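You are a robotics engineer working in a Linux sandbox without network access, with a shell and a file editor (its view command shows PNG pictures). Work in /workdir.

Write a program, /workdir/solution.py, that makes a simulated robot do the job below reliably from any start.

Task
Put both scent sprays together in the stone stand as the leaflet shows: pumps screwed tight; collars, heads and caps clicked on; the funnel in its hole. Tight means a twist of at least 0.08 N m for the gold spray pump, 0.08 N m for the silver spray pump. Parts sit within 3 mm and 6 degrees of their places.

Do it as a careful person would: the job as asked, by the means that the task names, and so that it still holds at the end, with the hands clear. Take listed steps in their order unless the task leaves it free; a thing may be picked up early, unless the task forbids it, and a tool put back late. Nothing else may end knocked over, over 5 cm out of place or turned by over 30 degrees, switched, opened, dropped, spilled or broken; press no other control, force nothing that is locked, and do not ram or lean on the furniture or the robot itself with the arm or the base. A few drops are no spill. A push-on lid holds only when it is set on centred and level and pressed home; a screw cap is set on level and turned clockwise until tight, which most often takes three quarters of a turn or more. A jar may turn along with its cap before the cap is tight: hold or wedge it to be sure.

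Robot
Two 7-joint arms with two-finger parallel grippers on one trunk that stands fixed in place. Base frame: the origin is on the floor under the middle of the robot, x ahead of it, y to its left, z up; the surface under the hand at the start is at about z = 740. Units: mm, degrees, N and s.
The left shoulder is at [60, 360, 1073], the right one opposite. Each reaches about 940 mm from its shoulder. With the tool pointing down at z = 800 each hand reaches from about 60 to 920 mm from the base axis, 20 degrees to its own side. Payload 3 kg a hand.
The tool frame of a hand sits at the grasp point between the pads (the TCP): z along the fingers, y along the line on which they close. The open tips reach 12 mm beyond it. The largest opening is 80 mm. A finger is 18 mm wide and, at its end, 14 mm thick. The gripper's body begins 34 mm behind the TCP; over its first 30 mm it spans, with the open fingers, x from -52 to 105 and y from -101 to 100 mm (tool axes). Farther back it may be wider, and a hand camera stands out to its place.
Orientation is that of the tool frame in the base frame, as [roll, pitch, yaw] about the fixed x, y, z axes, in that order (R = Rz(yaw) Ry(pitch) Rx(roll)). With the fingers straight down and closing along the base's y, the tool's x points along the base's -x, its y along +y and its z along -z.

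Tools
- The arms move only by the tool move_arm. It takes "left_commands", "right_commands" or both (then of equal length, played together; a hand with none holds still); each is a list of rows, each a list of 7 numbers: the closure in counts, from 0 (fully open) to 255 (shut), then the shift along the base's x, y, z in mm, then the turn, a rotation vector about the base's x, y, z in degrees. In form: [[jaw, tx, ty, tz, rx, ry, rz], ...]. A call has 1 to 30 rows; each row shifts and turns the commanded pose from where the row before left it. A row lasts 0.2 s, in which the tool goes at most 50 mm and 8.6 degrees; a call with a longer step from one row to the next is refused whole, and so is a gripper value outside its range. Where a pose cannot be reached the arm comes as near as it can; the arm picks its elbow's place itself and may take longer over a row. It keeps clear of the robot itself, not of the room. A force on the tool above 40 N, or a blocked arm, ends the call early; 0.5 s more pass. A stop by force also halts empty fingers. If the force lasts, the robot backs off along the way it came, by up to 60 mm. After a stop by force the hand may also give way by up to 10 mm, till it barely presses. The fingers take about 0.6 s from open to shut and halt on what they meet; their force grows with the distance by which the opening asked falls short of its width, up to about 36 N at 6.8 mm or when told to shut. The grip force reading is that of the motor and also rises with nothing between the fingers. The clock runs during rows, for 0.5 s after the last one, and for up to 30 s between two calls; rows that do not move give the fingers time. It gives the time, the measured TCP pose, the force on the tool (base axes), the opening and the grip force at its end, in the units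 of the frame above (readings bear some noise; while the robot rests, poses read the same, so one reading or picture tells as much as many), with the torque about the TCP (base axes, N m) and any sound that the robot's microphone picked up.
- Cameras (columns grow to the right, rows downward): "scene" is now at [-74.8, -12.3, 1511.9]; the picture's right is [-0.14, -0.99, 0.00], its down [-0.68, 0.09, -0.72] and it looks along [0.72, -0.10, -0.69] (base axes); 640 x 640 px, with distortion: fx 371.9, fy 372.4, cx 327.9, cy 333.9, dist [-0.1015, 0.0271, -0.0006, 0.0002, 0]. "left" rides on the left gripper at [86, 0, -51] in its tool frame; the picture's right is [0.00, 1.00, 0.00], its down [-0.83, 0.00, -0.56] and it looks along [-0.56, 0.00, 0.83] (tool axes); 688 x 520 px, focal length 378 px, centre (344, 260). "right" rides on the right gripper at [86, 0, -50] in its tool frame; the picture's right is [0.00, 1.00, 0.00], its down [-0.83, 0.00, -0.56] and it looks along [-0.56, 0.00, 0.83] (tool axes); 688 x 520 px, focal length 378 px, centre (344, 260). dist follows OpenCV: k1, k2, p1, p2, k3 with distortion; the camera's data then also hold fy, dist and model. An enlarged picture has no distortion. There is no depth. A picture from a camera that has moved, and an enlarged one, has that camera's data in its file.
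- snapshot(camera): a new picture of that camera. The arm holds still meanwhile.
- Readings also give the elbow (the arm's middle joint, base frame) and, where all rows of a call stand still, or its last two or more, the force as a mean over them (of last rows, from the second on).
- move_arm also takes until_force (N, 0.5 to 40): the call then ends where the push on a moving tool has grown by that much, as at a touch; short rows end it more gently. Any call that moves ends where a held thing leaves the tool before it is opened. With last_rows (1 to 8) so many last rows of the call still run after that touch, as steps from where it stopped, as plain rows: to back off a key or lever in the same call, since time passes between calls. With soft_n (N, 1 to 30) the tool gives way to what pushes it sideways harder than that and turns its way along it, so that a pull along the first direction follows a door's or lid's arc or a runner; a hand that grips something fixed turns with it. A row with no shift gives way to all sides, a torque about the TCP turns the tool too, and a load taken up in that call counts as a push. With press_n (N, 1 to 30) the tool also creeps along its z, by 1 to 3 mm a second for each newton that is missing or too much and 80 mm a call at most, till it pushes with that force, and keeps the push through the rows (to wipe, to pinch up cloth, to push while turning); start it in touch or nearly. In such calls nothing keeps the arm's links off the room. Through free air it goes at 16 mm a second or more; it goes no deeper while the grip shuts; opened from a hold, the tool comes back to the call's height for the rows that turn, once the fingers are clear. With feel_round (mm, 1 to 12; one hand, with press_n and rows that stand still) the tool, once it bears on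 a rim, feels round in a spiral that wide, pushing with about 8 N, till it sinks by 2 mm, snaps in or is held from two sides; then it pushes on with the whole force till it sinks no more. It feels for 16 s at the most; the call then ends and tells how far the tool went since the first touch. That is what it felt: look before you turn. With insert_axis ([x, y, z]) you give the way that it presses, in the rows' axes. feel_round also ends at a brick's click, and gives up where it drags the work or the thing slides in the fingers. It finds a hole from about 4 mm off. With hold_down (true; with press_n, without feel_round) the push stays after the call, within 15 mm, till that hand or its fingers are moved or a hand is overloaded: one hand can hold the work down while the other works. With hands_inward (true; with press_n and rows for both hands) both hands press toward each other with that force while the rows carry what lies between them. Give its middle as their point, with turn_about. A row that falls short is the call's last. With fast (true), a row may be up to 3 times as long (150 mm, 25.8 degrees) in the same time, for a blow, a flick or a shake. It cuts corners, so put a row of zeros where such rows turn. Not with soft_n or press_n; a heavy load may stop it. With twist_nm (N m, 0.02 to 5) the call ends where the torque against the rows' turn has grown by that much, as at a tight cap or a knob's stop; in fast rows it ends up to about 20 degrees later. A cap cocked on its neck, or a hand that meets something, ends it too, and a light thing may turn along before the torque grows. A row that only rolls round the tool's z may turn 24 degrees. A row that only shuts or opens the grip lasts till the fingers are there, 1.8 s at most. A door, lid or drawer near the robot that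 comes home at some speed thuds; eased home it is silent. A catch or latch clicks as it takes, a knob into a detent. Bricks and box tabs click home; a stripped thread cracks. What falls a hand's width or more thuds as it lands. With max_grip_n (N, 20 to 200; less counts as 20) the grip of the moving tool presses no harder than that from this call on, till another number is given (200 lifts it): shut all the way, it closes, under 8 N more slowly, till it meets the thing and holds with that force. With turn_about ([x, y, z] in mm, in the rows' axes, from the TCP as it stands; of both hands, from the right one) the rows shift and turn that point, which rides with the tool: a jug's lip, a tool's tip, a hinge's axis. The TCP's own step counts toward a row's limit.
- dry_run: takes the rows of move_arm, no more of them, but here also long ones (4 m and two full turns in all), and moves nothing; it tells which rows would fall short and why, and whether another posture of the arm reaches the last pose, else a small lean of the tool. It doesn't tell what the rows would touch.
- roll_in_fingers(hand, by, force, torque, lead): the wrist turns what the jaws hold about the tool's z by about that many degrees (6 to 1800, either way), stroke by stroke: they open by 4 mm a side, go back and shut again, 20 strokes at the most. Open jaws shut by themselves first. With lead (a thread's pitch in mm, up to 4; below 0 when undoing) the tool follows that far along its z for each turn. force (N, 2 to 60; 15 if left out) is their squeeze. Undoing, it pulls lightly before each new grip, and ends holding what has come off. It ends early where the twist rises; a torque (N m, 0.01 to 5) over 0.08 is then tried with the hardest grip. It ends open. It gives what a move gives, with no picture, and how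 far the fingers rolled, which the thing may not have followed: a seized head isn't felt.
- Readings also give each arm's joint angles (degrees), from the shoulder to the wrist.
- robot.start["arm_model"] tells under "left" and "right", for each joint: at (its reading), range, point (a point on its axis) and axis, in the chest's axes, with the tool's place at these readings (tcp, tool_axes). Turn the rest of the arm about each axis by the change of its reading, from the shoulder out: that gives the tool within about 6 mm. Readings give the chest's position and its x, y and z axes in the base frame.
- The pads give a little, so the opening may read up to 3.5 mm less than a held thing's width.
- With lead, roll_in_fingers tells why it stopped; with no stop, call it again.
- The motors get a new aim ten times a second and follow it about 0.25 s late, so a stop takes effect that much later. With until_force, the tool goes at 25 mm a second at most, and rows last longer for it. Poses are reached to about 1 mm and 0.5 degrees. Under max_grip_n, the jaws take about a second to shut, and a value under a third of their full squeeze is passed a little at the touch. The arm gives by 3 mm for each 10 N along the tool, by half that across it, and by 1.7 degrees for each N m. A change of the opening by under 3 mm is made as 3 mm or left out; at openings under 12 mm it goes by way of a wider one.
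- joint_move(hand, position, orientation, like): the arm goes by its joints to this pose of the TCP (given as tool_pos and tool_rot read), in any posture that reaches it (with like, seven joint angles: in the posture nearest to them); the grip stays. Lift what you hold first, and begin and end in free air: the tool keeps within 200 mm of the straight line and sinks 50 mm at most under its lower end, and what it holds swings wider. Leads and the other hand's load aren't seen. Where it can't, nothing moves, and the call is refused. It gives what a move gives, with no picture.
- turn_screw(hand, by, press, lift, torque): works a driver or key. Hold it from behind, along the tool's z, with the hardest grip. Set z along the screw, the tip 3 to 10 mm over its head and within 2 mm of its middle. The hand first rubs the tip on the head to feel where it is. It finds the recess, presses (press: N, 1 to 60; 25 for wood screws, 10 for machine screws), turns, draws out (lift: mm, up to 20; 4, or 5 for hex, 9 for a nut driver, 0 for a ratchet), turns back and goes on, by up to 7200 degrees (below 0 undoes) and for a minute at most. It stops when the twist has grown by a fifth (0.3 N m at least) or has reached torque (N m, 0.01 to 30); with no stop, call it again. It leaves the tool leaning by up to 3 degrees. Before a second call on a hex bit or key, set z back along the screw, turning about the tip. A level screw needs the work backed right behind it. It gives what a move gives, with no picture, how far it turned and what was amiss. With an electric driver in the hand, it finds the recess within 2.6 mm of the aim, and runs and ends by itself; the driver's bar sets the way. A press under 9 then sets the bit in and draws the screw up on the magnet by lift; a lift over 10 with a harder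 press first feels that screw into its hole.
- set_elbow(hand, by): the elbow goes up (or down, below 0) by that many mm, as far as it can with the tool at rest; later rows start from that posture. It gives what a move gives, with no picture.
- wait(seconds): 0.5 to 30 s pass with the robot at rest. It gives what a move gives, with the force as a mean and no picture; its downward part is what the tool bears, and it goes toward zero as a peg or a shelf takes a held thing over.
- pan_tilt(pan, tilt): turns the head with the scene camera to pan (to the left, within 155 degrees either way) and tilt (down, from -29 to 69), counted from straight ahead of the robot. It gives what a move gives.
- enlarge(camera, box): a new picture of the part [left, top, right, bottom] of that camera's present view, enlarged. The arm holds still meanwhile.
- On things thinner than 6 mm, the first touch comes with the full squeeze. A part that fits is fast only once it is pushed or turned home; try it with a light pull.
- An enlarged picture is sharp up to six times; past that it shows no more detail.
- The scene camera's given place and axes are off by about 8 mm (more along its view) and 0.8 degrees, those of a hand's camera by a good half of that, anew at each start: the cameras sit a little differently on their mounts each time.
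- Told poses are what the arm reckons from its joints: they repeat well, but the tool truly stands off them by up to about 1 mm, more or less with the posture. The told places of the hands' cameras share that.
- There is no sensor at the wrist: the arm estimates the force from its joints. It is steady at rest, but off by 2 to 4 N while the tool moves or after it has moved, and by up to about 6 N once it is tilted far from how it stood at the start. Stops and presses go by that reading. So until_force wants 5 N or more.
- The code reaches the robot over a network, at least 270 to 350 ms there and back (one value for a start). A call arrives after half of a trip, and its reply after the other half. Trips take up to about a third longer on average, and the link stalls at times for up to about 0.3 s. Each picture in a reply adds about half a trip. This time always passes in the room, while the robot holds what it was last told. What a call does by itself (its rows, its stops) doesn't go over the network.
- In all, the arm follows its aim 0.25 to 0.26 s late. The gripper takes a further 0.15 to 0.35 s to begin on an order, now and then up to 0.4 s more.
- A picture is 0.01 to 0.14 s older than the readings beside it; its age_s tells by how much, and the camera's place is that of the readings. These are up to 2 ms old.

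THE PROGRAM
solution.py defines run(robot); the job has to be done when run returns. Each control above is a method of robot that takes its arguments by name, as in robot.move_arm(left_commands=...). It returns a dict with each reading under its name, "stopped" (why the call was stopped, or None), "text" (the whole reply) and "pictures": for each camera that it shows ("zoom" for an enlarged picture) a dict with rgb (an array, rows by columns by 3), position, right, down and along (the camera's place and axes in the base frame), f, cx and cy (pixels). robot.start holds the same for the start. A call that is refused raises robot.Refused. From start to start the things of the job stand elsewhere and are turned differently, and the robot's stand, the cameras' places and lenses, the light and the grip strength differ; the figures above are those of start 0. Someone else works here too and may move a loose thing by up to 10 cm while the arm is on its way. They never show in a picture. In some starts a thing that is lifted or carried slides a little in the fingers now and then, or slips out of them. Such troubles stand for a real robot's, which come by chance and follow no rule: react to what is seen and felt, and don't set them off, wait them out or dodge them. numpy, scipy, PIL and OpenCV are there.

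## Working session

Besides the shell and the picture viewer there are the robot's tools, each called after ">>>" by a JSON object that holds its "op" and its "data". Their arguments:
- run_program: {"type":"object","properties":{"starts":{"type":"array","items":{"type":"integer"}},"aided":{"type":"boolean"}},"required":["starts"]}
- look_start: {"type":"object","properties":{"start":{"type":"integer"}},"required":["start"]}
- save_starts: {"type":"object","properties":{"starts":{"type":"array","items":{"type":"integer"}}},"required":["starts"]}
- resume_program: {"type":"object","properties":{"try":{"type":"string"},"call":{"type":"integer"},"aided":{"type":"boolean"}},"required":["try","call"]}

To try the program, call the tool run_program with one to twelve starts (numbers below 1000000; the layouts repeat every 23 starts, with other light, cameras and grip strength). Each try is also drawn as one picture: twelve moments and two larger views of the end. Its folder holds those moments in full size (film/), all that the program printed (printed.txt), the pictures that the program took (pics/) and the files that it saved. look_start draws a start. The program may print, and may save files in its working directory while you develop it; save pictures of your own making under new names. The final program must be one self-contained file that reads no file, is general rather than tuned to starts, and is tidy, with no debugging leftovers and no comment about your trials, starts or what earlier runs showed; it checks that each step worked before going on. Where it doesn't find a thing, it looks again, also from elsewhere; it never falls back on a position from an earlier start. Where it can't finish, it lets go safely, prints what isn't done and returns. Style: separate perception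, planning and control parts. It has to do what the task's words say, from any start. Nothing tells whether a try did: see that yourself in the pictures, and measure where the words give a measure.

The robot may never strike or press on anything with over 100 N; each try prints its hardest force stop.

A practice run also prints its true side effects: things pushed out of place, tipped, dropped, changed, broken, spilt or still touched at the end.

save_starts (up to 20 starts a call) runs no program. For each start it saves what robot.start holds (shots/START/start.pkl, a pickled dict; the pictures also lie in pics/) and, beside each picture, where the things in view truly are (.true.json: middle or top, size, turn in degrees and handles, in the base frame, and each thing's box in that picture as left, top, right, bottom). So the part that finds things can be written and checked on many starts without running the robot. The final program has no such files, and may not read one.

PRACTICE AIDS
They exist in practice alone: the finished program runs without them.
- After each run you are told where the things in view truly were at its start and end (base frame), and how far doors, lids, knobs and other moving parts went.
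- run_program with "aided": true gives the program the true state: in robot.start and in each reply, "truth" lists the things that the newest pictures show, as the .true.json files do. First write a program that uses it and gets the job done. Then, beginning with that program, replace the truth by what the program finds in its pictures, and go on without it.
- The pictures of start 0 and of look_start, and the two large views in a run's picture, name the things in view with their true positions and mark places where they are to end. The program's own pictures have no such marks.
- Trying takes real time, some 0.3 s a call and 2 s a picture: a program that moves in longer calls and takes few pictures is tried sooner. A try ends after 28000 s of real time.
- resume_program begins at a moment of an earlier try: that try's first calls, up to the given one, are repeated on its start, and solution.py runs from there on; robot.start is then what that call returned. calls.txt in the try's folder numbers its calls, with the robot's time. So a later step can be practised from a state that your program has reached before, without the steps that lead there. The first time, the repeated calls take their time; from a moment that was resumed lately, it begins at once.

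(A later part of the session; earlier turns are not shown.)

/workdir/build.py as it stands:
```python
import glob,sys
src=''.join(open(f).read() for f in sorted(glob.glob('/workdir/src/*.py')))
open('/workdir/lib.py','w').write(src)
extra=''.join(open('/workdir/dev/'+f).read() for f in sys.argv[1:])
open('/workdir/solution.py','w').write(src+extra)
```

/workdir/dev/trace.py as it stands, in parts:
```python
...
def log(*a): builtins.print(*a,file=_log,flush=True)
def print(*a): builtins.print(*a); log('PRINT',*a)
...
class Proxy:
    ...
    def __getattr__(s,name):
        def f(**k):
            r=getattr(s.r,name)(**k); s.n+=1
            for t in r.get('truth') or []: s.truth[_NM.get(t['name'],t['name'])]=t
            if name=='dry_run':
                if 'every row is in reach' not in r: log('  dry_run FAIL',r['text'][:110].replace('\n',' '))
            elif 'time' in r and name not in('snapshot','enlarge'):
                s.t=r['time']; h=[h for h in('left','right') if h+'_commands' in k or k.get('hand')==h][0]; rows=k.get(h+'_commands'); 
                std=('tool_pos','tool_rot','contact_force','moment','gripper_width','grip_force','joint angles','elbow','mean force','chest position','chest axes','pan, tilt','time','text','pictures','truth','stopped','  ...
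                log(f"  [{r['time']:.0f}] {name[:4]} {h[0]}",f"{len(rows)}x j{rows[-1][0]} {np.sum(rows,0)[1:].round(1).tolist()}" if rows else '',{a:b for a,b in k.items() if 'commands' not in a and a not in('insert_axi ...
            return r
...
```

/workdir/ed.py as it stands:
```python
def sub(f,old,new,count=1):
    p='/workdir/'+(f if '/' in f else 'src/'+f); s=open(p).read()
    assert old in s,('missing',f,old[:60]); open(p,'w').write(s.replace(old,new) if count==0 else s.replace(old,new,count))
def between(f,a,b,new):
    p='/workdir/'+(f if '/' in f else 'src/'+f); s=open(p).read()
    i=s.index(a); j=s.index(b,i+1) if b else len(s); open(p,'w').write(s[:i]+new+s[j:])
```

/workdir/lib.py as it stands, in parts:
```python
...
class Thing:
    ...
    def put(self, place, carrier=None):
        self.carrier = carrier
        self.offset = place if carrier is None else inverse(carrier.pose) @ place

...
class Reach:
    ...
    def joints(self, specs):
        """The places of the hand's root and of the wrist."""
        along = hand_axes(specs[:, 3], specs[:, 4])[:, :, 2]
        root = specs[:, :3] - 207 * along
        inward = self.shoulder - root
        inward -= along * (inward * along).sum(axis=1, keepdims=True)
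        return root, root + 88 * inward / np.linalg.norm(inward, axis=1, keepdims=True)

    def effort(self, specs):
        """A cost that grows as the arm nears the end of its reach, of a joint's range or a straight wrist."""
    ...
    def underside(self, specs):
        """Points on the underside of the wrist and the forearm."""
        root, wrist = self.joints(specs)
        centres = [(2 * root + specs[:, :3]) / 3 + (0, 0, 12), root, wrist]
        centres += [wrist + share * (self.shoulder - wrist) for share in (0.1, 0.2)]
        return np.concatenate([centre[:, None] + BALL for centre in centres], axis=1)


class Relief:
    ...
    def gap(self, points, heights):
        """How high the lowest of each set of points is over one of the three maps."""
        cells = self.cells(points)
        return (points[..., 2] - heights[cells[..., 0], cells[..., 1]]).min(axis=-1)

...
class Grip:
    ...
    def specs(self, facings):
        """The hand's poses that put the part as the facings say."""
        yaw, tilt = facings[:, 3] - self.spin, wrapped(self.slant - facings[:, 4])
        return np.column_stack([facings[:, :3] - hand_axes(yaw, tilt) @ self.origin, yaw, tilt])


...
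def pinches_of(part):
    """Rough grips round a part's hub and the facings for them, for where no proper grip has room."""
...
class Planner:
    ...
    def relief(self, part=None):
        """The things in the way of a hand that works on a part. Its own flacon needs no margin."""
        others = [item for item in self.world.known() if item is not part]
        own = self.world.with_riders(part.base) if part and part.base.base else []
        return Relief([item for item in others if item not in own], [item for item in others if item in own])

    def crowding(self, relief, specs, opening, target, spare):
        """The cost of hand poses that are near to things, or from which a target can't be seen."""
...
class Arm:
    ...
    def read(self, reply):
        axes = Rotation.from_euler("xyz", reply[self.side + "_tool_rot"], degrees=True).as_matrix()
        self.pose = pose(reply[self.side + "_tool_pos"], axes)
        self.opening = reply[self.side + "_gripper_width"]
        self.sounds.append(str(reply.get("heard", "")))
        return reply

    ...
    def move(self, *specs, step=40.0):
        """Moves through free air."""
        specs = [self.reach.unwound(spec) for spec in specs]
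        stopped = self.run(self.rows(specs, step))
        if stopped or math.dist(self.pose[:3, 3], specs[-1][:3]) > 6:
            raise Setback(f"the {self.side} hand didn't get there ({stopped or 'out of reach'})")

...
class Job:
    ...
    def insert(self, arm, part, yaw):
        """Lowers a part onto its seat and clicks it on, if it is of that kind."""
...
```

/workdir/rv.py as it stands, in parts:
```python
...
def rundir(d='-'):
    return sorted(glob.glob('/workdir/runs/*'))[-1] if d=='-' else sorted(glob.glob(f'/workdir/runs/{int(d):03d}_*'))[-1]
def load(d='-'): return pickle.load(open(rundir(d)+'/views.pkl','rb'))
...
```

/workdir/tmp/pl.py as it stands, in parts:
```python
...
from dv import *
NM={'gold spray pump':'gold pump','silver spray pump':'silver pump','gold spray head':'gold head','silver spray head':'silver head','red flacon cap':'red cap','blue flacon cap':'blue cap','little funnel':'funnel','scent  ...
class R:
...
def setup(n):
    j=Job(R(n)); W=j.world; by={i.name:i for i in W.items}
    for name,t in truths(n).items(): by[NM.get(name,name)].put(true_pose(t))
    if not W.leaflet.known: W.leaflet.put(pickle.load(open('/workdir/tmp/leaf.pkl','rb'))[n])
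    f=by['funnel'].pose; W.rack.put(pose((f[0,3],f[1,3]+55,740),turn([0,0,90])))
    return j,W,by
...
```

```bash
cd /workdir && export OMP_NUM_THREADS=1 && cat > tmp/why.py <<'E'
import sys; sys.path.insert(0,'/workdir/tmp')
from pl import *
j,W,by=setup(11); p=by['gold pump']
for q in W.parts[:2]: q.put(q.goal,q.base)
grips,fac=pinches_of(p); print(fac[:,3:].round(1).tolist())
rel=j.planner.relief(p)
for g in grips:
    s=g.specs(fac)
    cr=j.planner.crowding(rel,s,g.width+15,fac[:,:3],0)
    for a in j.arms:
        e=a.reach.effort(s); st=np.linalg.norm(a.reach.joints(s)[1]-a.reach.shoulder,axis=1)
        u=rel.gap(a.reach.underside(s),rel.roomy)
        k=st.argmin()
        if st[k]<730 and g.cost>1: print(a.side,g.slant,round(g.cost,1),[(int(s[i,3]),int(st[i]),round(e[i],1),cr[i],int(u[i])) for i in np.flatnonzero(st<730)])
E
python3 tmp/why.py
```

```text
[[30.0, 0.0, 2.1], [45.0, 0.0, 1.7], [60.0, 0.0, 1.4], [75.0, 0.0, 0.8], [90.0, 0.0, 1.3], [105.0, 0.0, 1.8], [120.0, 0.0, 1.8], [210.0, 0.0, 2.1], [225.0, 0.0, 1.7], [240.0, 0.0, 1.4], [255.0, 0.0, 0.8], [270.0, 0.0, 1.3], [285.0, 0.0, 1.8], [300.0, 0.0, 1.8]]
left -45 1.7 [(105, 716, np.float64(inf), np.float64(inf), 4), (120, 698, np.float64(inf), np.float64(inf), 7), (210, 724, np.float64(inf), np.float64(inf), 25)]
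right -45 1.7 [(210, 686, np.float64(7.2), np.float64(inf), 22), (225, 688, np.float64(inf), np.float64(inf), 25), (240, 696, np.float64(inf), np.float64(inf), 7), (255, 714, np.float64(inf), np.float64(inf), 7)]
left -30 1.7 [(105, 728, np.float64(inf), np.float64(inf), 52), (120, 714, np.float64(inf), np.float64(inf), 41)]
right -30 1.7 [(210, 699, np.float64(4.1), np.float64(inf), 48), (225, 703, np.float64(inf), np.float64(inf), 48), (240, 712, np.float64(inf), np.float64(1.0), 48), (255, 726, np.float64(inf), np.float64(inf), 48)]
left 30 1.7 [(285, 728, np.float64(inf), np.float64(inf), 52), (300, 714, np.float64(inf), np.float64(inf), 41)]
right 30 1.7 [(30, 699, np.float64(2.5), np.float64(inf), 48), (45, 703, np.float64(2.6), np.float64(inf), 48), (60, 712, np.float64(inf), np.float64(inf), 48), (75, 726, np.float64(inf), np.float64(inf), 48)]
left 45 1.7 [(30, 724, np.float64(inf), np.float64(inf), 25), (285, 716, np.float64(inf), np.float64(inf), 4), (300, 698, np.float64(3.0), np.float64(inf), 7)]
right 45 1.7 [(30, 686, np.float64(5.6), np.float64(inf), 22), (45, 688, np.float64(4.6), np.float64(inf), 25), (60, 696, np.float64(3.0), np.float64(inf), 7), (75, 714, np.float64(inf), np.float64(inf), 7)]
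```

```bash
cd /workdir && python3 build.py dev/trace.py
```

```text
Traceback (most recent call last):
  File "/workdir/build.py", line 4, in <module>
    extra=''.join(open('/workdir/dev/'+f).read() for f in sys.argv[1:])
  File "/workdir/build.py", line 4, in <genexpr>
    extra=''.join(open('/workdir/dev/'+f).read() for f in sys.argv[1:])
                  ~~~~^^^^^^^^^^^^^^^^^^^
FileNotFoundError: [Errno 2] No such file or directory: '/workdir/dev/dev/trace.py'
```

>>> {"op": "run_program", "data": {"starts": [0,1], "aided": true}}

```text
start 0: the program ran to its end; ended at 786 s after 446 calls; force stops 1, the hardest at 40 N; side effects: none; picture: runs/021_start0/film.png
truly, at the start (base frame, mm): stone stand middle [458.0, 128.0, 753.0], turned 124.0 degrees; pink flacon middle [565.0, -83.0, 777.0], turned -10.0 degrees; blue flacon middle [657.0, 56.0, 777.0], turned -151.0 degrees; little funnel middle [735.0, -325.0, 800.0], turned -90.0 degrees; gold spray pump middle [551.0, -290.0, 751.0], turned 81.0 degrees; gold collar middle [718.0, 211.0, 747.0], turned -94.0 degrees; gold spray head middle [766.0, -63.0, 748.0], turned -113.0 degrees; red flacon cap middle [667.0, -328.0, 758.0], turned 179.0 degrees; silver spray pump middle [474.0, -73.0, 751.0], turned 10.0 degrees; silver collar middle [804.0, 332.0, 747.0], turned -63.0 degrees; silver spray head middle [745.0, 102.0, 748.0], turned 163.0 degrees; blue flacon cap middle [707.0, -141.0, 758.0], turned 92.0 degrees; scent spray leaflet middle [918.0, -95.0, 873.0], turned -88.0 degrees
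truly, at the end (base frame, mm): stone stand middle [461.0, 128.0, 753.0], turned 126.0 degrees; pink flacon middle [492.0, 87.0, 785.0], turned 36.0 degrees; blue flacon middle [452.0, 143.0, 785.0], turned -144.0 degrees; little funnel middle [421.0, 185.0, 768.0], turned -104.0 degrees; gold spray head middle [492.0, 87.0, 835.0], turned -38.0 degrees; red flacon cap middle [492.0, 87.0, 833.0], turned -136.0 degrees; silver spray pump middle [452.0, 143.0, 798.0], turned -76.0 degrees; silver collar middle [452.0, 143.0, 818.0], turned -148.0 degrees; silver spray head middle [452.0, 143.0, 836.0], turned 148.0 degrees; blue flacon cap middle [452.0, 143.0, 833.0], turned 92.0 degrees
Both sprays are put together.

start 1: the program ran to its end; ended at 520 s after 370 calls; force stops 0; side effects: none; picture: runs/021_start1/film.png
truly, at the start (base frame, mm): stone stand middle [650.0, 65.0, 753.0], turned -95.0 degrees; pink flacon middle [618.0, 256.0, 777.0], turned 24.0 degrees; blue flacon middle [729.0, 230.0, 777.0], turned -123.0 degrees; little funnel middle [735.0, -225.0, 800.0], turned -90.0 degrees; gold spray pump middle [574.0, -85.0, 751.0], turned -47.0 degrees; gold collar middle [737.0, 333.0, 747.0], turned -24.0 degrees; gold spray head middle [572.0, -190.0, 748.0], turned 161.0 degrees; red flacon cap middle [483.0, 71.0, 758.0], turned 81.0 degrees; silver spray pump middle [749.0, -30.0, 751.0], turned 34.0 degrees; silver collar middle [743.0, 130.0, 747.0], turned 63.0 degrees; silver spray head middle [639.0, -222.0, 748.0], turned 168.0 degrees; blue flacon cap middle [741.0, 70.0, 758.0], turned 80.0 degrees
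truly, at the end (base frame, mm): stone stand middle [650.0, 65.0, 753.0], turned -95.0 degrees; pink flacon middle [655.0, 117.0, 785.0], turned -6.0 degrees; blue flacon middle [649.0, 48.0, 785.0], turned 175.0 degrees; little funnel middle [735.0, -225.0, 800.0], turned -90.0 degrees; gold spray pump middle [655.0, 117.0, 799.0], turned -172.0 degrees; gold collar middle [737.0, 333.0, 747.0], turned -24.0 degrees; gold spray head middle [572.0, -190.0, 748.0], turned 161.0 degrees; red flacon cap middle [483.0, 71.0, 758.0], turned 81.0 degrees; silver spray pump middle [743.0, -21.0, 750.0], turned 150.0 degrees; silver collar middle [743.0, 130.0, 747.0], turned 63.0 degrees; silver spray head middle [639.0, -222.0, 748.0], turned 168.0 degrees; blue flacon cap middle [741.0, 70.0, 758.0], turned 80.0 degrees
silver pump: the fingers shut to 0.0 mm, not on the part
silver pump: the silver pump isn't where it was
silver pump: the silver pump isn't where it was
silver pump: the silver pump isn't where it was
silver pump: the silver pump isn't where it was
silver pump: the silver pump isn't where it was
silver pump: the silver pump isn't where it was
silver pump: the silver pump isn't where it was
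silver pump: the silver pump isn't where it was
silver pump: the silver pump isn't where it was
silver pump: the silver pump isn't where it was
silver pump: the silver pump isn't where it was
silver pump: the silver pump isn't where it was
silver pump: the silver pump isn't where it was
Not done: silver pump, gold collar, silver collar, gold head, silver head, red cap, blue cap, funnel
```

```bash
cd /workdir && cat > lg.sh <<'E'
#!/bin/bash
# lg.sh [width] [run] [start]
if [ -n "$2" ]; then d=$(ls -d /workdir/runs/$(printf %03d $2)_start${3:-*} | tail -1); else d=$(ls -d /workdir/runs/* | tail -1); fi
sed -E "s/, /,/g; s/\{'until_force': 7\}/uf/; s/(-?[0-9]+)\.0([],])/\1\2/g; s/  +/ /g; s/ move / /; s/ tilt0//; s/stone stand/stand/" $d/log.txt | cut -c1-${1:-200}
E
python3 - <<'E'
import sys; sys.path.insert(0,'/workdir')
from ed import *
sub('./rv.py',"else sorted(glob.glob(f'/workdir/runs/{int(d):03d}_*'))[-1]","else sorted(glob.glob(f'/workdir/runs/{int(str(d).split(\":\")[0]):03d}_start'+(str(d).split(':')+['*'])[1]))[-1]")
E
./lg.sh 190 21 1 | grep -n "" | sed -n '/approach silver pump/,$p' | head -70; tail -1 runs/021_start0/log.txt; tail -1 runs/021_start1/log.txt
```

```text
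156:== approach silver pump
157:plan silver pump: right away slant 0.0 o[0. 0. 4.7] c0.8 start [733.1 -40.3 755.2 60. 0. ] end [360. 160. 755.2 105. 0. ] (2.3s)
158: [258] l 1x j118 [0,0,3.8,0,0,0] -> [653,117.2,859.9] F[-0.1,2,-0.2] w43.0 q[-26,44,-118] 
159: [263] l 24x j0 [-273,402.8,190.1,-0.3,-0.1,166.6] -> [379.5,520.7,1049.9] F[-0.1,0.8,-0.4] w79.9 q[9,60,-24] 
160: [269] r 16x j0 [352.9,479.6,-224.6,-0.1,0.1,70.1] -> [733.3,-40.7,825.6] F[2,0.3,-1.7] w79.7 q[-93,88,-7] 
161: recog v54 ['silver pump'] a311 -> 0.57 silver pump [780.3,-9.9,750.7] lean 90.3 hd -146.4 T[749,-30] [740,761] tilt90 (1.1s)
162: track silver pump v55 s0.58 moved 0.03 [780.3,-9.9,750.7] lean 90.2 hd -146.4 T[749,-30] [740,761] tilt90 
163: [274] r 1x j113 [0,0,0,0,0,0] -> [733.1,-39.4,825.5] F[3.7,0.4,-0.7] w44.6 q[-93,88,-7] 
164: [276] r 3x j113 [-0.3,-2,-42.5,0.1,0.3,-0.2] -> [732.3,-43.9,783.8] F[0.9,0.4,-0.2] w44.6 q[-98,87,-7] 
165: [278] r 8x j113 [0.5,2.5,-28.7,0.1,-0.2,0.4] uf -> [732,-44.7,783.7] F[1.3,-0.1,-0.6] w44.6 q[-98,87,-7] {'right hand out of reach,approached as far as the arm can': 'row 1 (row 1: joint 1,
166: track silver pump v56 s0.60 moved 0.97 [780.4,-8.9,750.8] lean 90.0 hd -146.2 T[749,-30] [740,761] tilt90 
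167: [280] r 8x j113 [1,4.1,-28.1,0.1,-0.2,0.4] uf -> [732.3,-45.1,773.6] F[2.5,0.8,-0.6] w44.6 q[-98,86,-7] {'right hand out of reach,approached as far as the arm can': 'row 4 (row 4: joint 1,2
168: track silver pump v57 s0.63 moved 0.45 [780.5,-8.8,751.2] lean 89.9 hd -146.2 T[749,-30] [740,761] tilt90 
169: [282] r 5x j113 [0.9,4.6,-17.6,0.1,-0.2,0.4] uf -> [732.2,-45,770.2] F[1.9,0.1,-2.3] w44.6 q[-98,86,-7] {'right hand out of reach,approached as far as the arm can': 'row 2 (row 2: joint 1,2
170: track silver pump v58 s0.64 moved 0.65 [780.2,-9.3,751.4] lean 90.1 hd -146.3 T[749,-30] [740,761] tilt90 
171: [284] r 1x j255 [0,0,0,0,0,0] -> [732.9,-45,773.3] F[2.1,1.4,2.9] w0.0 q[-98,86,-7] 
172:PRINT silver pump: the fingers shut to 0.0 mm,not on the part
173: [286] r 1x j207 [0,0,0,0,0,0] -> [732.8,-44.9,773.1] F[2.4,1.1,-2.4] w14.9 q[-98,86,-7] 
174:== approach silver pump
175: dry_run FAIL right hand would fall short: row 8,9,10 (row 8: joint 1 at its end (1 is at the shoulder); short by 116.0 mm
176:plan silver pump: right away slant 0.0 o[0. 0. 4.7] c0.8 start [732.8 -41. 756.1 60. 0. ] end [460. -80. 755.2 75. 0. ] (2.3s)
177: [291] r 3x j207 [0,0,30.2,0,0,0] -> [731.9,-45.4,800.1] F[0.2,0.4,-1.1] w14.9 q[-92,85,-6] 
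178: [293] r 1x j0 [0.9,4.4,6.8,0.1,-0.2,0.9] -> [733,-41,806.9] F[2.3,2,-0.8] w79.4 q[-92,85,-7] 
179: recog v60 ['silver pump'] a297 -> 0.33 silver pump [766.6,19.2,741.7] lean 80.1 hd -119.7 T[743,-21] [737,763] tilt90 (1.1s)
180: recog v61 ['silver pump'] a112 -> 0.31 silver pump [765.2,-25.4,808.5] lean 90.9 hd -97.2 T[743,-21] [737,763] tilt90 (2.3s)
181:PRINT silver pump: the silver pump isn't where it was
182: [301] r 2x j0 [0,0,18.8,0,0,0] -> [733.1,-41.2,826.2] F[0.9,2.8,-2.3] w79.4 q[-89,85,-6] 
183: [303] r 7x j0 [-113.1,1.2,213.8,0.1,0.2,-20] -> [619.8,-39.2,1039.1] F[0.9,1.3,0.2] w79.4 q[-72,96,26] 
184: recog v65 ['silver pump'] a394 -> 0.55 silver pump [764.7,11.1,750.8] lean 90.4 hd -120.0 T[743,-21] [737,763] tilt90 
185:== approach silver pump
186: dry_run FAIL right hand would fall short: row 8,9,10 (row 8: joint 1,2 at its end (1 is at the shoulder); short by 118.0
187: dry_run FAIL right hand would fall short: row 8,9,10 (row 8: joint 1,2 at its end (1 is at the shoulder); short by 118.0
188:plan silver pump: right stopover slant -82.5 o[-54.63 0. 12.42] c0.8 start [736.8 -37.3 755.5 60. 7.9] end [461.5 -78.5 756.4 45. -2.5] (4.0s)
189: [314] r 7x j0 [117,1.9,-212.7,5.9,-4.9,19.9] -> [736.4,-36.9,827] F[-0.2,1.1,0.2] w79.4 q[-84,73,-6] 
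190: recog v67 ['silver pump'] a284 -> 0.34 silver pump [765.9,19.8,741.5] lean 79.8 hd -119.3 T[743,-21] [737,763] tilt90 
191:PRINT silver pump: the silver pump isn't where it was
192: [319] r 7x j0 [-116.4,-3.1,213,-5.9,4.7,-20] -> [620.5,-40.4,1039.3] F[3.4,0.5,-2] w79.4 q[-68,93,25] 
193: recog v69 ['silver pump'] a396 -> 0.54 silver pump [765.2,10.1,750.7] lean 90.3 hd -120.0 T[743,-21] [737,763] tilt90 
194:== approach silver pump
195: dry_run FAIL right hand would fall short: row 8,9,10 (row 8: joint 1 at its end (1 is at the shoulder); short by 123.0 mm
196: dry_run FAIL right hand would fall short: row 8,9,10 (row 8: joint 1,2 at its end (1 is at the shoulder); short by 120.0
197:plan silver pump: right stopover slant -82.5 o[-54.63 0. 12.42] c0.8 start [737.3 -38.2 755.6 60. 7.8] end [461.5 -78.5 756.4 45. -2.5] (4.4s)
198: [331] r 7x j0 [116.8,2.2,-212.9,6.2,-4.5,20] -> [736.9,-37.9,826.8] F[0,2,-2.3] w79.4 q[-83,73,-6] 
199: recog v71 ['silver pump'] a289 -> 0.34 silver pump [765.9,19.8,741.5] lean 79.8 hd -119.1 T[743,-21] [737,763] tilt90 (1.1s)
200: recog v72 ['silver pump'] a567 -> 0.11 silver pump [898.6,-76.4,741.6] lean 79.9 hd 160.4 T[743,-21] [737,763] tilt90 
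201:PRINT silver pump: the silver pump isn't where it was
202: [338] r 7x j0 [-116.9,-2.1,213.2,-6.1,4.5,-20.2] -> [620.9,-40.4,1040.2] F[1.8,0.3,0.2] w79.4 q[-69,93,25] 
203: recog v75 ['silver pump'] a397 -> 0.54 silver pump [766.7,10.7,750.7] lean 90.3 hd -120.0 T[743,-21] [737,763] tilt90 
204:== approach silver pump
205: dry_run FAIL right hand would fall short: row 8,9,10 (row 8: joint 1 at its end (1 is at the shoulder); short by 126.0 mm
206: dry_run FAIL right hand would fall short: row 8,9,10 (row 8: joint 1 at its end (1 is at the shoulder); short by 125.0 mm
207:plan silver pump: right stopover slant -82.5 o[-54.63 0. 12.42] c0.8 start [738.8 -37.7 755.6 60. 7.8] end [461.5 -78.5 756.4 45. -2.5] (4.1s)
208: [349] r 7x j0 [117.9,2.7,-213.8,6.2,-4.4,20] -> [737.3,-36.4,826.3] F[1.7,1.8,-0.7] w79.4 q[-84,74,-6] 
209: recog v77 ['silver pump'] a305 -> 0.18 silver pump [895,-75.5,741.6] lean 79.9 hd 167.0 T[743,-21] [737,763] tilt90 (1.1s)
210: recog v78 ['silver pump'] a287 -> 0.34 silver pump [765.5,20.3,741.6] lean 79.9 hd -118.9 T[743,-21] [737,763] tilt90 (1.0s)
211:PRINT silver pump: the silver pump isn't where it was
212: [356] r 7x j0 [-117.3,-3.6,213.7,-6.1,4.3,-20.3] -> [620.6,-40.5,1040] F[0.9,0.8,-0.8] w79.4 q[-68,93,26] 
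213: recog v81 ['silver pump'] a397 -> 0.54 silver pump [765.4,10.2,750.8] lean 90.4 hd -120.1 T[743,-21] [737,763] tilt90 
214:== approach silver pump
215: dry_run FAIL right hand would fall short: row 8,9,10 (row 8: joint 1,2 at its end (1 is at the shoulder); short by 118.0
216: dry_run FAIL right hand would fall short: row 8,9,10 (row 8: joint 1 at its end (1 is at the shoulder); short by 122.0 mm
217:plan silver pump: right stopover slant -82.5 o[-54.63 0. 12.42] c0.8 start [737.4 -38.1 755.5 59.9 7.9] end [461.5 -78.5 756.4 45. -2.5] (4.2s)
218: [367] r 7x j0 [116.8,2.4,-213.6,6.2,-4.9,20.4] -> [736.9,-38.7,827] F[2.2,1.4,-0.2] w79.4 q[-84,73,-6] 
219: recog v83 ['silver pump'] a286 -> 0.35 silver pump [765.9,19.6,741.5] lean 79.8 hd -118.9 T[743,-21] [737,763] tilt90 (1.0s)
220:PRINT silver pump: the silver pump isn't where it was
221: [372] r 7x j0 [-116.9,-1.3,213,-6,5,-20.2] -> [620.5,-40.7,1040.1] F[2.8,-0.2,-0.8] w79.4 q[-68,93,25] 
222: recog v85 ['silver pump'] a400 -> 0.53 silver pump [766,10.5,750.7] lean 90.3 hd -120.1 T[743,-21] [737,763] tilt90 
223:== approach silver pump
224: dry_run FAIL right hand would fall short: row 8,9,10 (row 8: joint 1 at its end (1 is at the shoulder); short by 126.0 mm
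225: dry_run FAIL right hand would fall short: row 8,9,10 (row 8: joint 1 at its end (1 is at the shoulder); short by 127.0 mm
END real 598 cpu 58 calls 446 views 144
END real 414 cpu 121 calls 370 views 128
```

View /workdir/runs/021_start0/film.png

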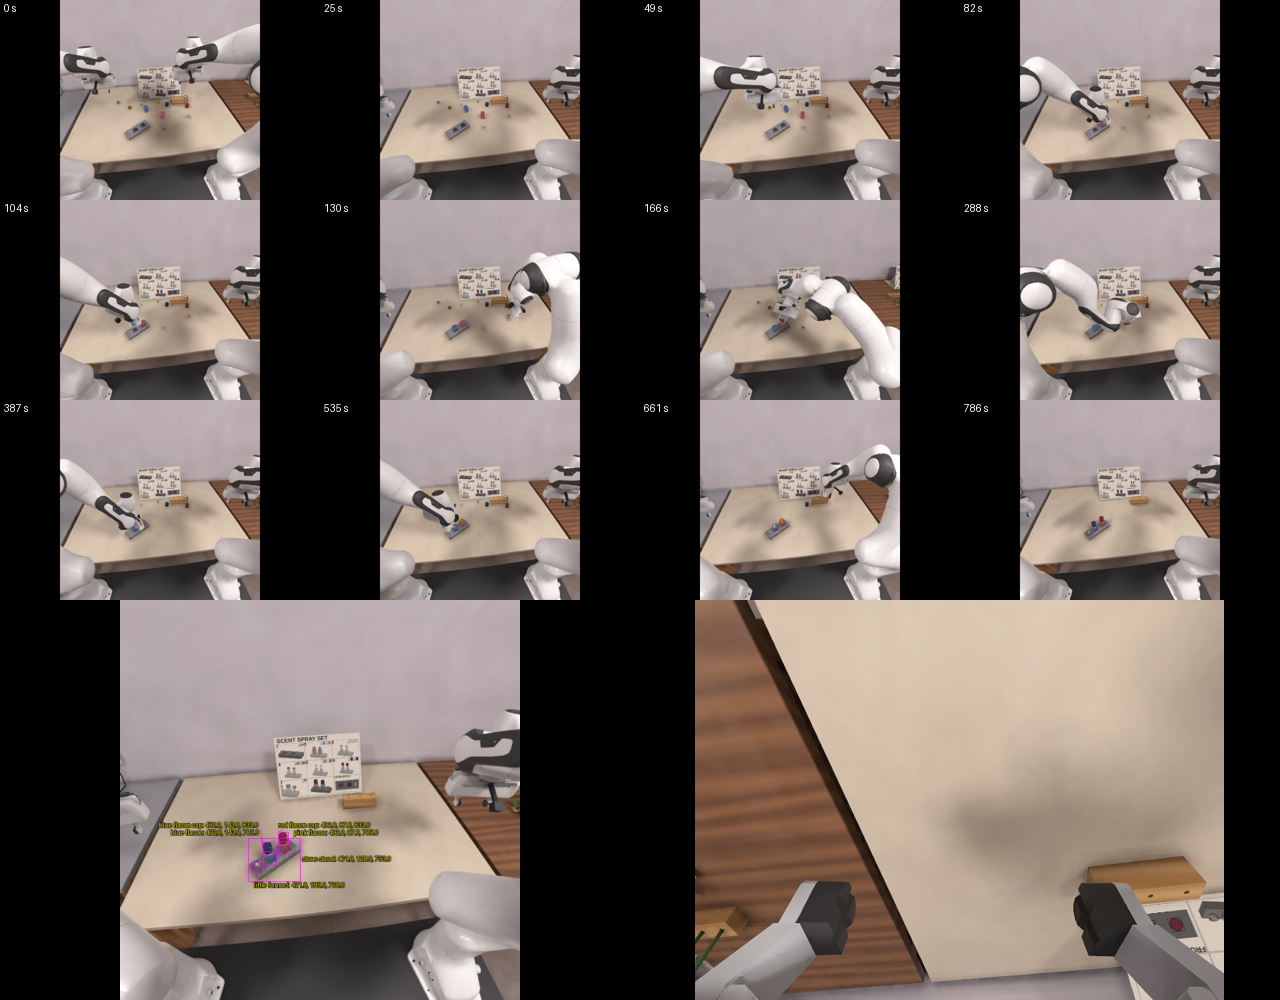

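```bash
cd /workdir && export OMP_NUM_THREADS=1 && sed -n '165p;175p' runs/021_start1/log.txt | cut -c1-900; python3 - <<'E'
import pickle
st=pickle.load(open('shots/1/start.pkl','rb'))
for h in('left','right'):
    m=st['arm_model'][h]
    print(h,{k:v for k,v in m.items() if k!='joints'})
    for j in m['joints']: print('  ',j)
print([k for k in st['arm_model']], st['right_joint angles'], st['right_tool_pos'])
E
python3 rv.py 21:1 54,56,60,65,67,68 3 520
```

```text
  [278] move r 8x j113 [0.5, 2.5, -28.7, 0.1, -0.2, 0.4] {'until_force': 7} -> [732.0, -44.7, 783.7] F[1.3, -0.1, -0.6] w44.6 q[-98, 87, -7]  {'right hand out of reach, approached as far as the arm can': 'row 1 (row 1: joint 1, 2 at its end (1 is at the shoulder); short by 5.0 mm and 0.0 degrees)'}
  dry_run FAIL right hand would fall short: row 8, 9, 10 (row 8: joint 1 at its end (1 is at the shoulder); short by 116.0 mm
left {'at': [16.62, -9.45, 5.07, 128.41, 0.94, 61.08, 21.1], 'range': [[-164.0, 164.0], [-99.0, 99.0], [-164.0, 164.0], [6.0, 174.0], [-164.0, 164.0], [-33.0, 179.0], [-209.0, 119.0]], 'point': [[60.0, 360.0, 0.0], [60.0, 360.0, 0.0], [10.3, 374.8, 311.7], [85.9, 344.7, 325.2], [435.9, 207.7, 211.2], [435.9, 207.7, 211.2], [517.8, 176.0, 104.1]], 'axis': [[0.0, 0.0, -1.0], [0.2861, 0.9582, 0.0], [0.1574, -0.047, -0.9864], [0.3684, 0.9295, 0.0145], [-0.8157, 0.3158, 0.4847], [0.3611, 0.9325, 0.0002], [0.0011, -0.0006, 1.0]], 'slides': [False, False, False, False, False, False, False], 'tcp': [517.7, 176.1, 4.1], 'tool_axes': [[-1.0, 0.0011, 0.0011], [0.0011, 1.0, 0.0006], [-0.0011, 0.0006, -1.0]]}Traceback (most recent call last):
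  File "<stdin>", line 6, in <module>
KeyError: 'joints'
```

View /workdir/tmp/m.png

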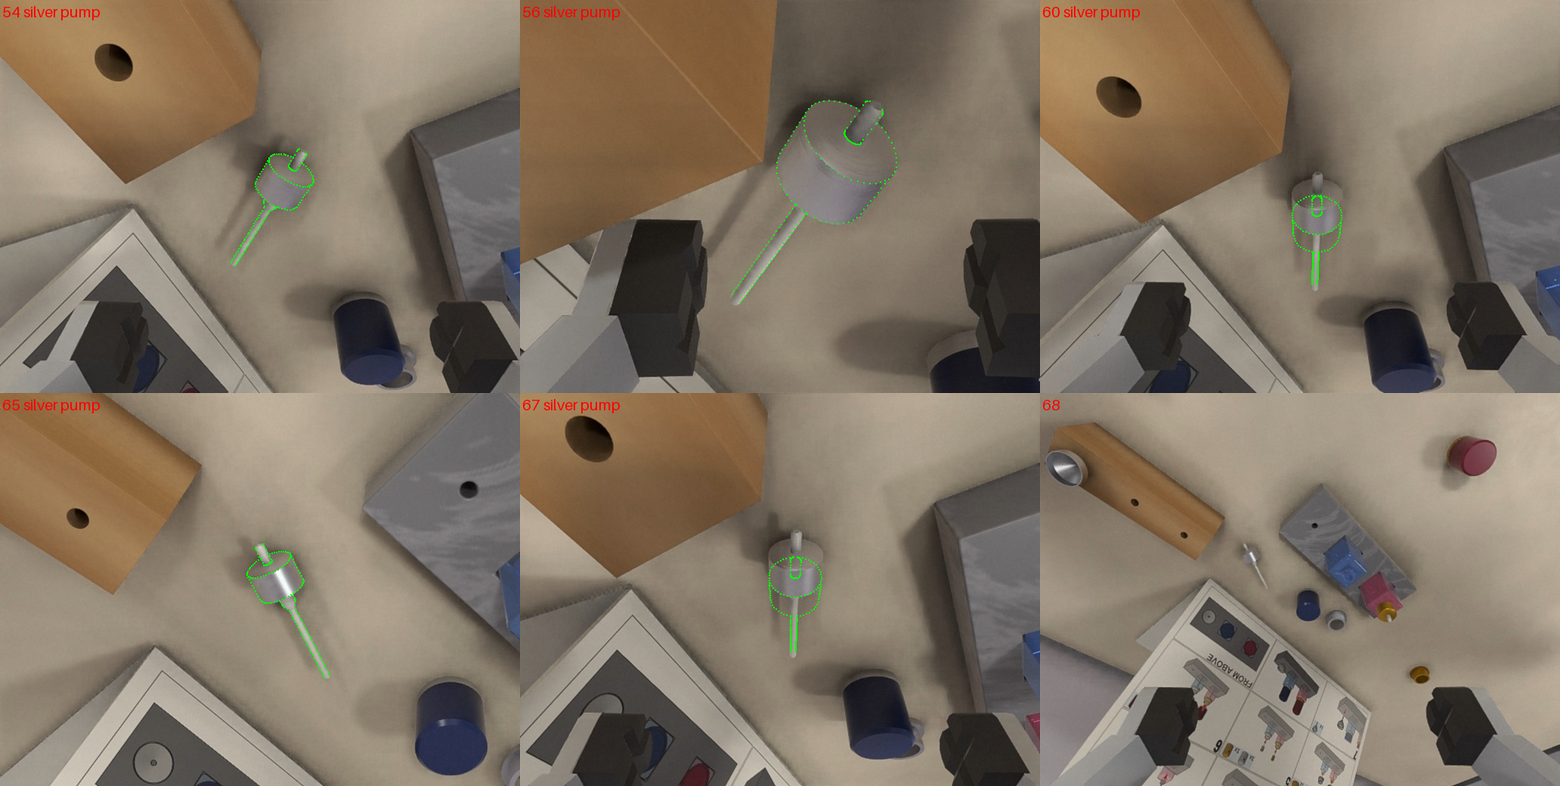

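```bash
cd /workdir && ./lg.sh 170 21 1 | grep -E "^ \[[0-9]+\] r|^plan|FAIL" | head -32; ls runs/021_start1 runs/021_start1/film | head -40; sed -n 1,3p runs/021_start1/calls.txt | cut -c1-300
```

```text
 [9] r 9x j0 [-178.9,-299.7,-18.2,0,0.1,-10.1] -> [380.6,-520.3,1050.1] F[1.6,0.7,-0.7] w79.9 q[-11,60,-8] 
 [29] r 10x j0 [159.4,330.3,-10.1,-0.4,-7.9,10] -> [538.2,-190.3,1040.7] F[1.2,1.1,0.7] w79.9 q[-1,46,21] 
 [37] r 10x j0 [-158.2,-329.7,9.3,0.5,7.9,-9.9] -> [380,-519.8,1049.5] F[2.2,1.4,0.3] w79.9 q[-10,60,-9] 
plan pink flacon: left seat slant 7.5 o[ 6.46 0. 51.28] c0.0 start [618.4 257.9 791.5 -66.8 7.5] end [654.9 118.2 799.4 -94.7 7.5] 
plan pink flacon: left seat slant 7.4 o[ 6.01 -0.12 51.59] c0.0 start None end [655. 118.6 799.6 -95.2 7.4] 
plan blue flacon: left seat slant 7.5 o[ 6.46 0. 51.28] c0.0 start [730.1 232.2 791.5 -32.6 7.5] end [648.5 46.9 799.9 -94.7 7.5] 
plan blue flacon: left seat slant 7.6 o[ 6.71 -0.06 50.82] c0.0 start None end [648.5 46.7 799.5 -94.2 7.6] 
plan gold pump: right seat slant 60.0 o[49.38 0. 34.17] c0.9 start [558.7 -67.4 755.1 132.8 -30.5] end [649.8 119.2 824.5 -30. 60. ] 
 [127] r 21x j0 [178.7,452.4,-243.7,-20.7,11.2,142.5] -> [559.3,-68.3,805.6] F[0.2,2.9,0.1] w79.9 q[-56,41,-51] 
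 [131] r 1x j140 [0,0,0,0,0,0] -> [559.4,-69,805.5] F[0.7,3.1,-0.6] w36.0 q[-56,41,-51] 
 [132] r 2x j140 [-2.2,3.4,-22.8,0.2,0.3,0] -> [556.5,-65.6,783.4] F[0.6,4.1,0.7] w36.0 q[-58,39,-49] 
 [135] r 8x j140 [0.7,0,-28.4,-0.2,0.3,-0.3] uf -> [558.2,-65.1,755.7] F[-0.1,3,1] w35.8 q[-59,39,-47] 
 [136] r 1x j140 [-0.4,-0.5,-0.2,0.2,-0.2,-0] uf -> [557.4,-65.9,755.8] F[3.5,4.3,2.4] w35.8 q[-60,38,-46] 
 [139] r 1x j255 [0,0,0,0,0,0] -> [557.1,-65.6,755.7] F[1.1,3.7,3.5] w20.2 q[-59,38,-46] 
plan gold pump: right seat slant 59.9 o[49.79 -0.01 34.83] c0.0 start None end [649.6 119.4 825.2 -30. 59.9] 
 [142] r 10x j255 [0,0,142.9,0,0,0] -> [557.7,-66.1,897.3] F[1.4,2.5,-1.5] w20.4 q[-48,47,-60] 
 [148] r 27x j255 [91.9,185.5,2.9,49,-39.4,-162.3] -> [649.7,119.9,901.1] F[0.4,6.3,1.2] w20.4 q[4,42,89] 
 [151] r 4x j255 [2.2,-0.3,-14.6,0.2,0.3,-0.2] uf -> [651,119.9,886] F[2.8,5.7,0.2] w20.4 q[5,42,89] 
 [155] r 11x j255 [-0.5,1,-40.1,-0.2,-0.4,0.2] uf -> [651.6,121.6,846.6] F[1.5,7.2,1] w20.4 q[5,42,92] 
 [157] r 1x j255 [-0.7,-0.2,-0.4,0.1,0,0.2] uf -> [650.4,121.4,845.9] F[1.1,5.8,0.6] w20.4 q[5,41,92] 
 [159] r 1x j255 [-0.2,-0.1,0.1,0.2,0.2,-0.3] uf -> [650.5,120.4,846] F[2.4,6.4,0.6] w20.4 q[5,41,92] 
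 [161] r 1x j255 [-0.3,0.4,0,-0.3,0.1,0.3] uf -> [650.5,121.4,845.8] F[1.6,6.5,-0.1] w20.4 q[5,41,92] 
 [163] r 1x j255 [-0.3,-0.1,0,0.1,-0,-0.3] uf -> [649.6,121.2,845.8] F[2.4,5.2,1] w20.4 q[5,42,92] 
 [167] r 17x j255 [0,0,-25.3,0,0,0] uf -> [650.1,121.6,834.4] F[0.7,5.6,2] w20.2 q[5,41,93] STOP UF 
 [169] r 5x j255 [0,0,0,0,0,0] {'press_n': 8} -> [650.2,121.7,834.3] F[0.2,4.7,7.8] w20.2 q[5,42,93] 
 [175] r 8x j255 [0,0,0,0,0,0] {'press_n': 10,'feel_round': 2.5} -> [651.1,119.4,828.7] F[1.3,4.6,2.7] w20.4 q[5,40,94] STOP it sank and bears again,or is held from two s
 [176] r 1x j158 [0,0,0,0,0,0] -> [651,119.4,828.6] F[1.3,4.5,1.7] w30.2 q[5,40,94] 
 [178] r 5x j158 [0,0,32.9,0,0,0] -> [651.5,118.9,861.4] F[1,4.9,1.1] w30.2 q[4,41,92] 
plan gold pump: left seat slant 0.0 o[ 0. 0. 57.7] c0.0 start [655. 117.1 825.7 -60. 0.1] end None 
 [180] r 1x j158 [0,0,8.2,0,0,0] -> [651.3,119.9,869.7] F[0.6,4.5,0.9] w30.2 q[4,41,91] 
 [186] r 18x j0 [-271.3,-639.9,180.3,20.1,55.9,20.1] -> [380.2,-519.9,1050.3] F[0.9,1.8,-1.1] w79.7 q[24,64,-37] 
 [249] roll l {'by': 720,'force': 20,'torque': 0.13,'lead': 2.0} -> [653.6,117.1,822] F[-0.6,0.7,-0.2] w33.1 q[-29,41,-116] STOP the twist at the wrist rose to the torque
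runs/021_start1:
calls.txt
film
film.png
log.txt
pics
printed.txt
solution.py
views.pkl

runs/021_start1/film:
00_0s.png
01_22s.png
02_49s.png
03_67s.png
04_91s.png
05_117s.png
06_151s.png
07_190s.png
08_293s.png
09_344s.png
10_429s.png
11_520s.png
1 0.2 s snapshot
2 0.7 s enlarge
3 1.2 s enlarge
```

View /workdir/runs/021_start1/film.png

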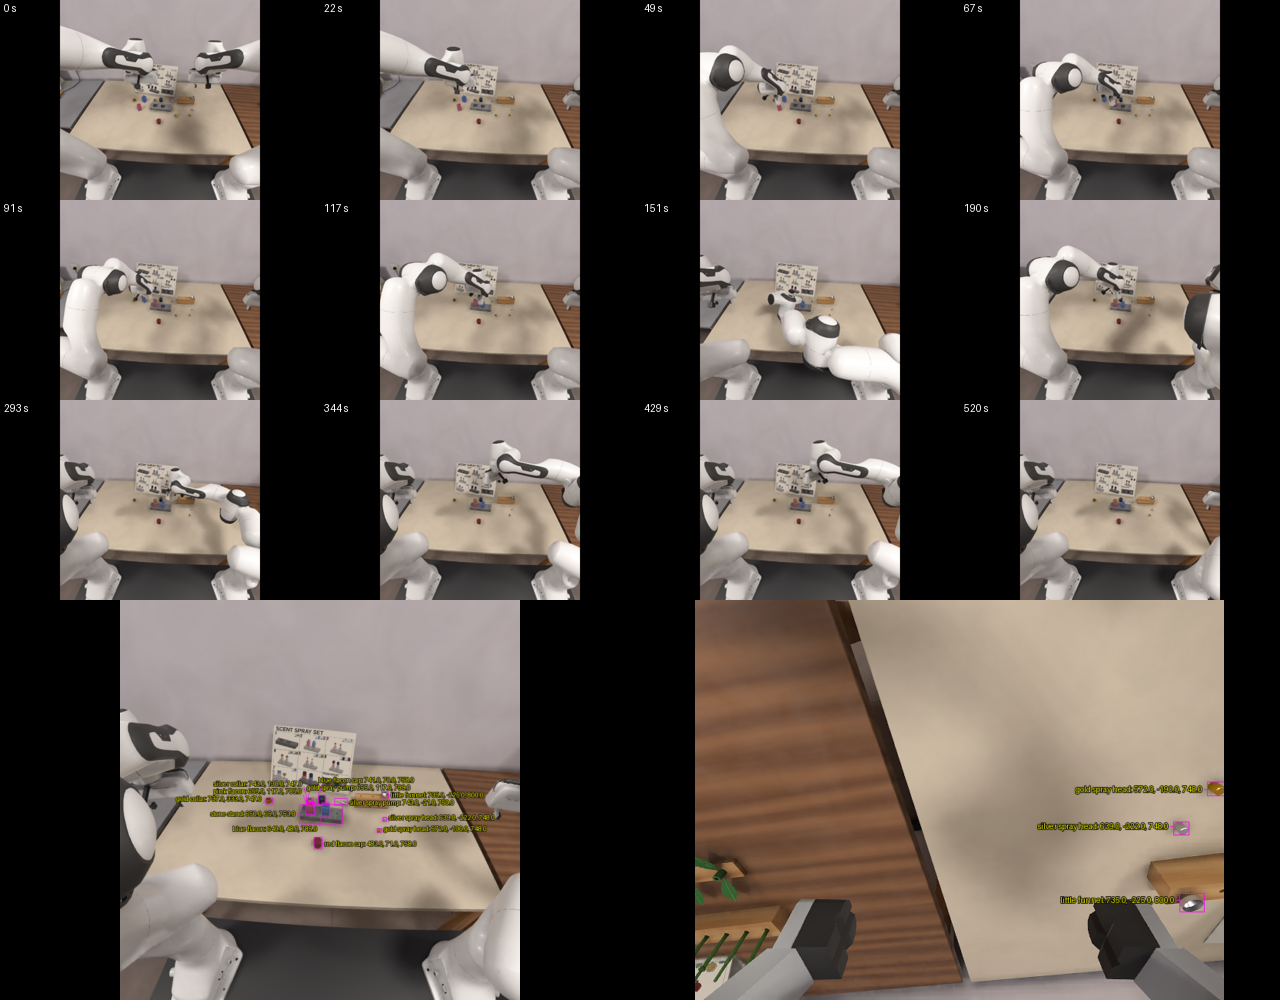

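```bash
cd /workdir && python3 - <<'E'
import sys; sys.path.insert(0,'/workdir')
from ed import *
sub('dev/trace.py',"r[h+'_joint angles'][4:]]}","r[h+'_joint angles']]}")
E
cat > dev/post.py <<'E'
def main(job):
    a=job.arms[1]; R=a.robot; l=job.arms[0]; l.move(l.reach.rest)
    S=lambda *v:np.array(v,float)
    def el(): 
        r=R.wait(seconds=.5) if 0 else None
    def seq():
        a.move(S(558.7,-67.4,900,132.8,-30.5)); a.move(S(649.8,119.2,900,-30,60))
    a.move(a.reach.rest); seq(); a.move(a.reach.rest); a.move(S(733,-40,900,60,0))
    log('elbow up'); r=a.read(R.set_elbow(hand='right',by=400)); log(r['right_elbow'],r['text'][:300])
    a.move(a.reach.rest)
    log('joint'); r=a.read(R.joint_move(hand='right',position=[380,-520,1050],orientation=[180,0,170],like=[25,-35,0,150,0,60,20])); log(r['right_elbow'],r['text'][:300])
    a.move(S(733,-40,900,60,0)); a.move(a.reach.rest)
    a.move(S(558.7,-67.4,900,132.8,-30.5)); r=a.read(R.set_elbow(hand='right',by=400)); log(r['right_elbow'])
    a.move(S(649.8,119.2,900,-30,60)); r=a.read(R.set_elbow(hand='right',by=400)); log(r['right_elbow'])
    a.move(S(649.8,119.2,900,-30,0)); a.move(S(500,-100,1000,0,0)); a.move(S(400,100,900,60,0)); a.move(S(700,-300,900,-40,20));a.move(S(400,-100,900,160,-20)); a.move(a.reach.rest)
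E
python3 build.py trace.py post.py
```

```text
(no output)
```

>>> {"op": "run_program", "data": {"starts": [0], "aided": true}}

```text
start 0: the program ran to its end; ended at 87 s after 21 calls; force stops 0; side effects: none; picture: runs/022_start0/film.png
truly, at the start (base frame, mm): stone stand middle [458.0, 128.0, 753.0], turned 124.0 degrees; pink flacon middle [565.0, -83.0, 777.0], turned -10.0 degrees; blue flacon middle [657.0, 56.0, 777.0], turned -151.0 degrees; little funnel middle [735.0, -325.0, 800.0], turned -90.0 degrees; gold spray pump middle [551.0, -290.0, 751.0], turned 81.0 degrees; gold collar middle [718.0, 211.0, 747.0], turned -94.0 degrees; gold spray head middle [766.0, -63.0, 748.0], turned -113.0 degrees; red flacon cap middle [667.0, -328.0, 758.0], turned 179.0 degrees; silver spray pump middle [474.0, -73.0, 751.0], turned 10.0 degrees; silver collar middle [804.0, 332.0, 747.0], turned -63.0 degrees; silver spray head middle [745.0, 102.0, 748.0], turned 163.0 degrees; blue flacon cap middle [707.0, -141.0, 758.0], turned 92.0 degrees; scent spray leaflet middle [918.0, -95.0, 873.0], turned -88.0 degrees
truly, at the end (base frame, mm): stone stand middle [458.0, 128.0, 753.0], turned 124.0 degrees; pink flacon middle [565.0, -83.0, 777.0], turned -10.0 degrees; blue flacon middle [657.0, 56.0, 777.0], turned -151.0 degrees; little funnel middle [735.0, -325.0, 800.0], turned -90.0 degrees; gold spray pump middle [551.0, -290.0, 751.0], turned 81.0 degrees; gold collar middle [718.0, 211.0, 747.0], turned -94.0 degrees; gold spray head middle [766.0, -63.0, 748.0], turned -113.0 degrees; red flacon cap middle [667.0, -328.0, 758.0], turned 179.0 degrees; silver spray pump middle [474.0, -73.0, 751.0], turned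 10.0 degrees; silver collar middle [804.0, 332.0, 747.0], turned -63.0 degrees; silver spray head middle [745.0, 102.0, 748.0], turned 163.0 degrees; blue flacon cap middle [707.0, -141.0, 758.0], turned 92.0 degrees
```

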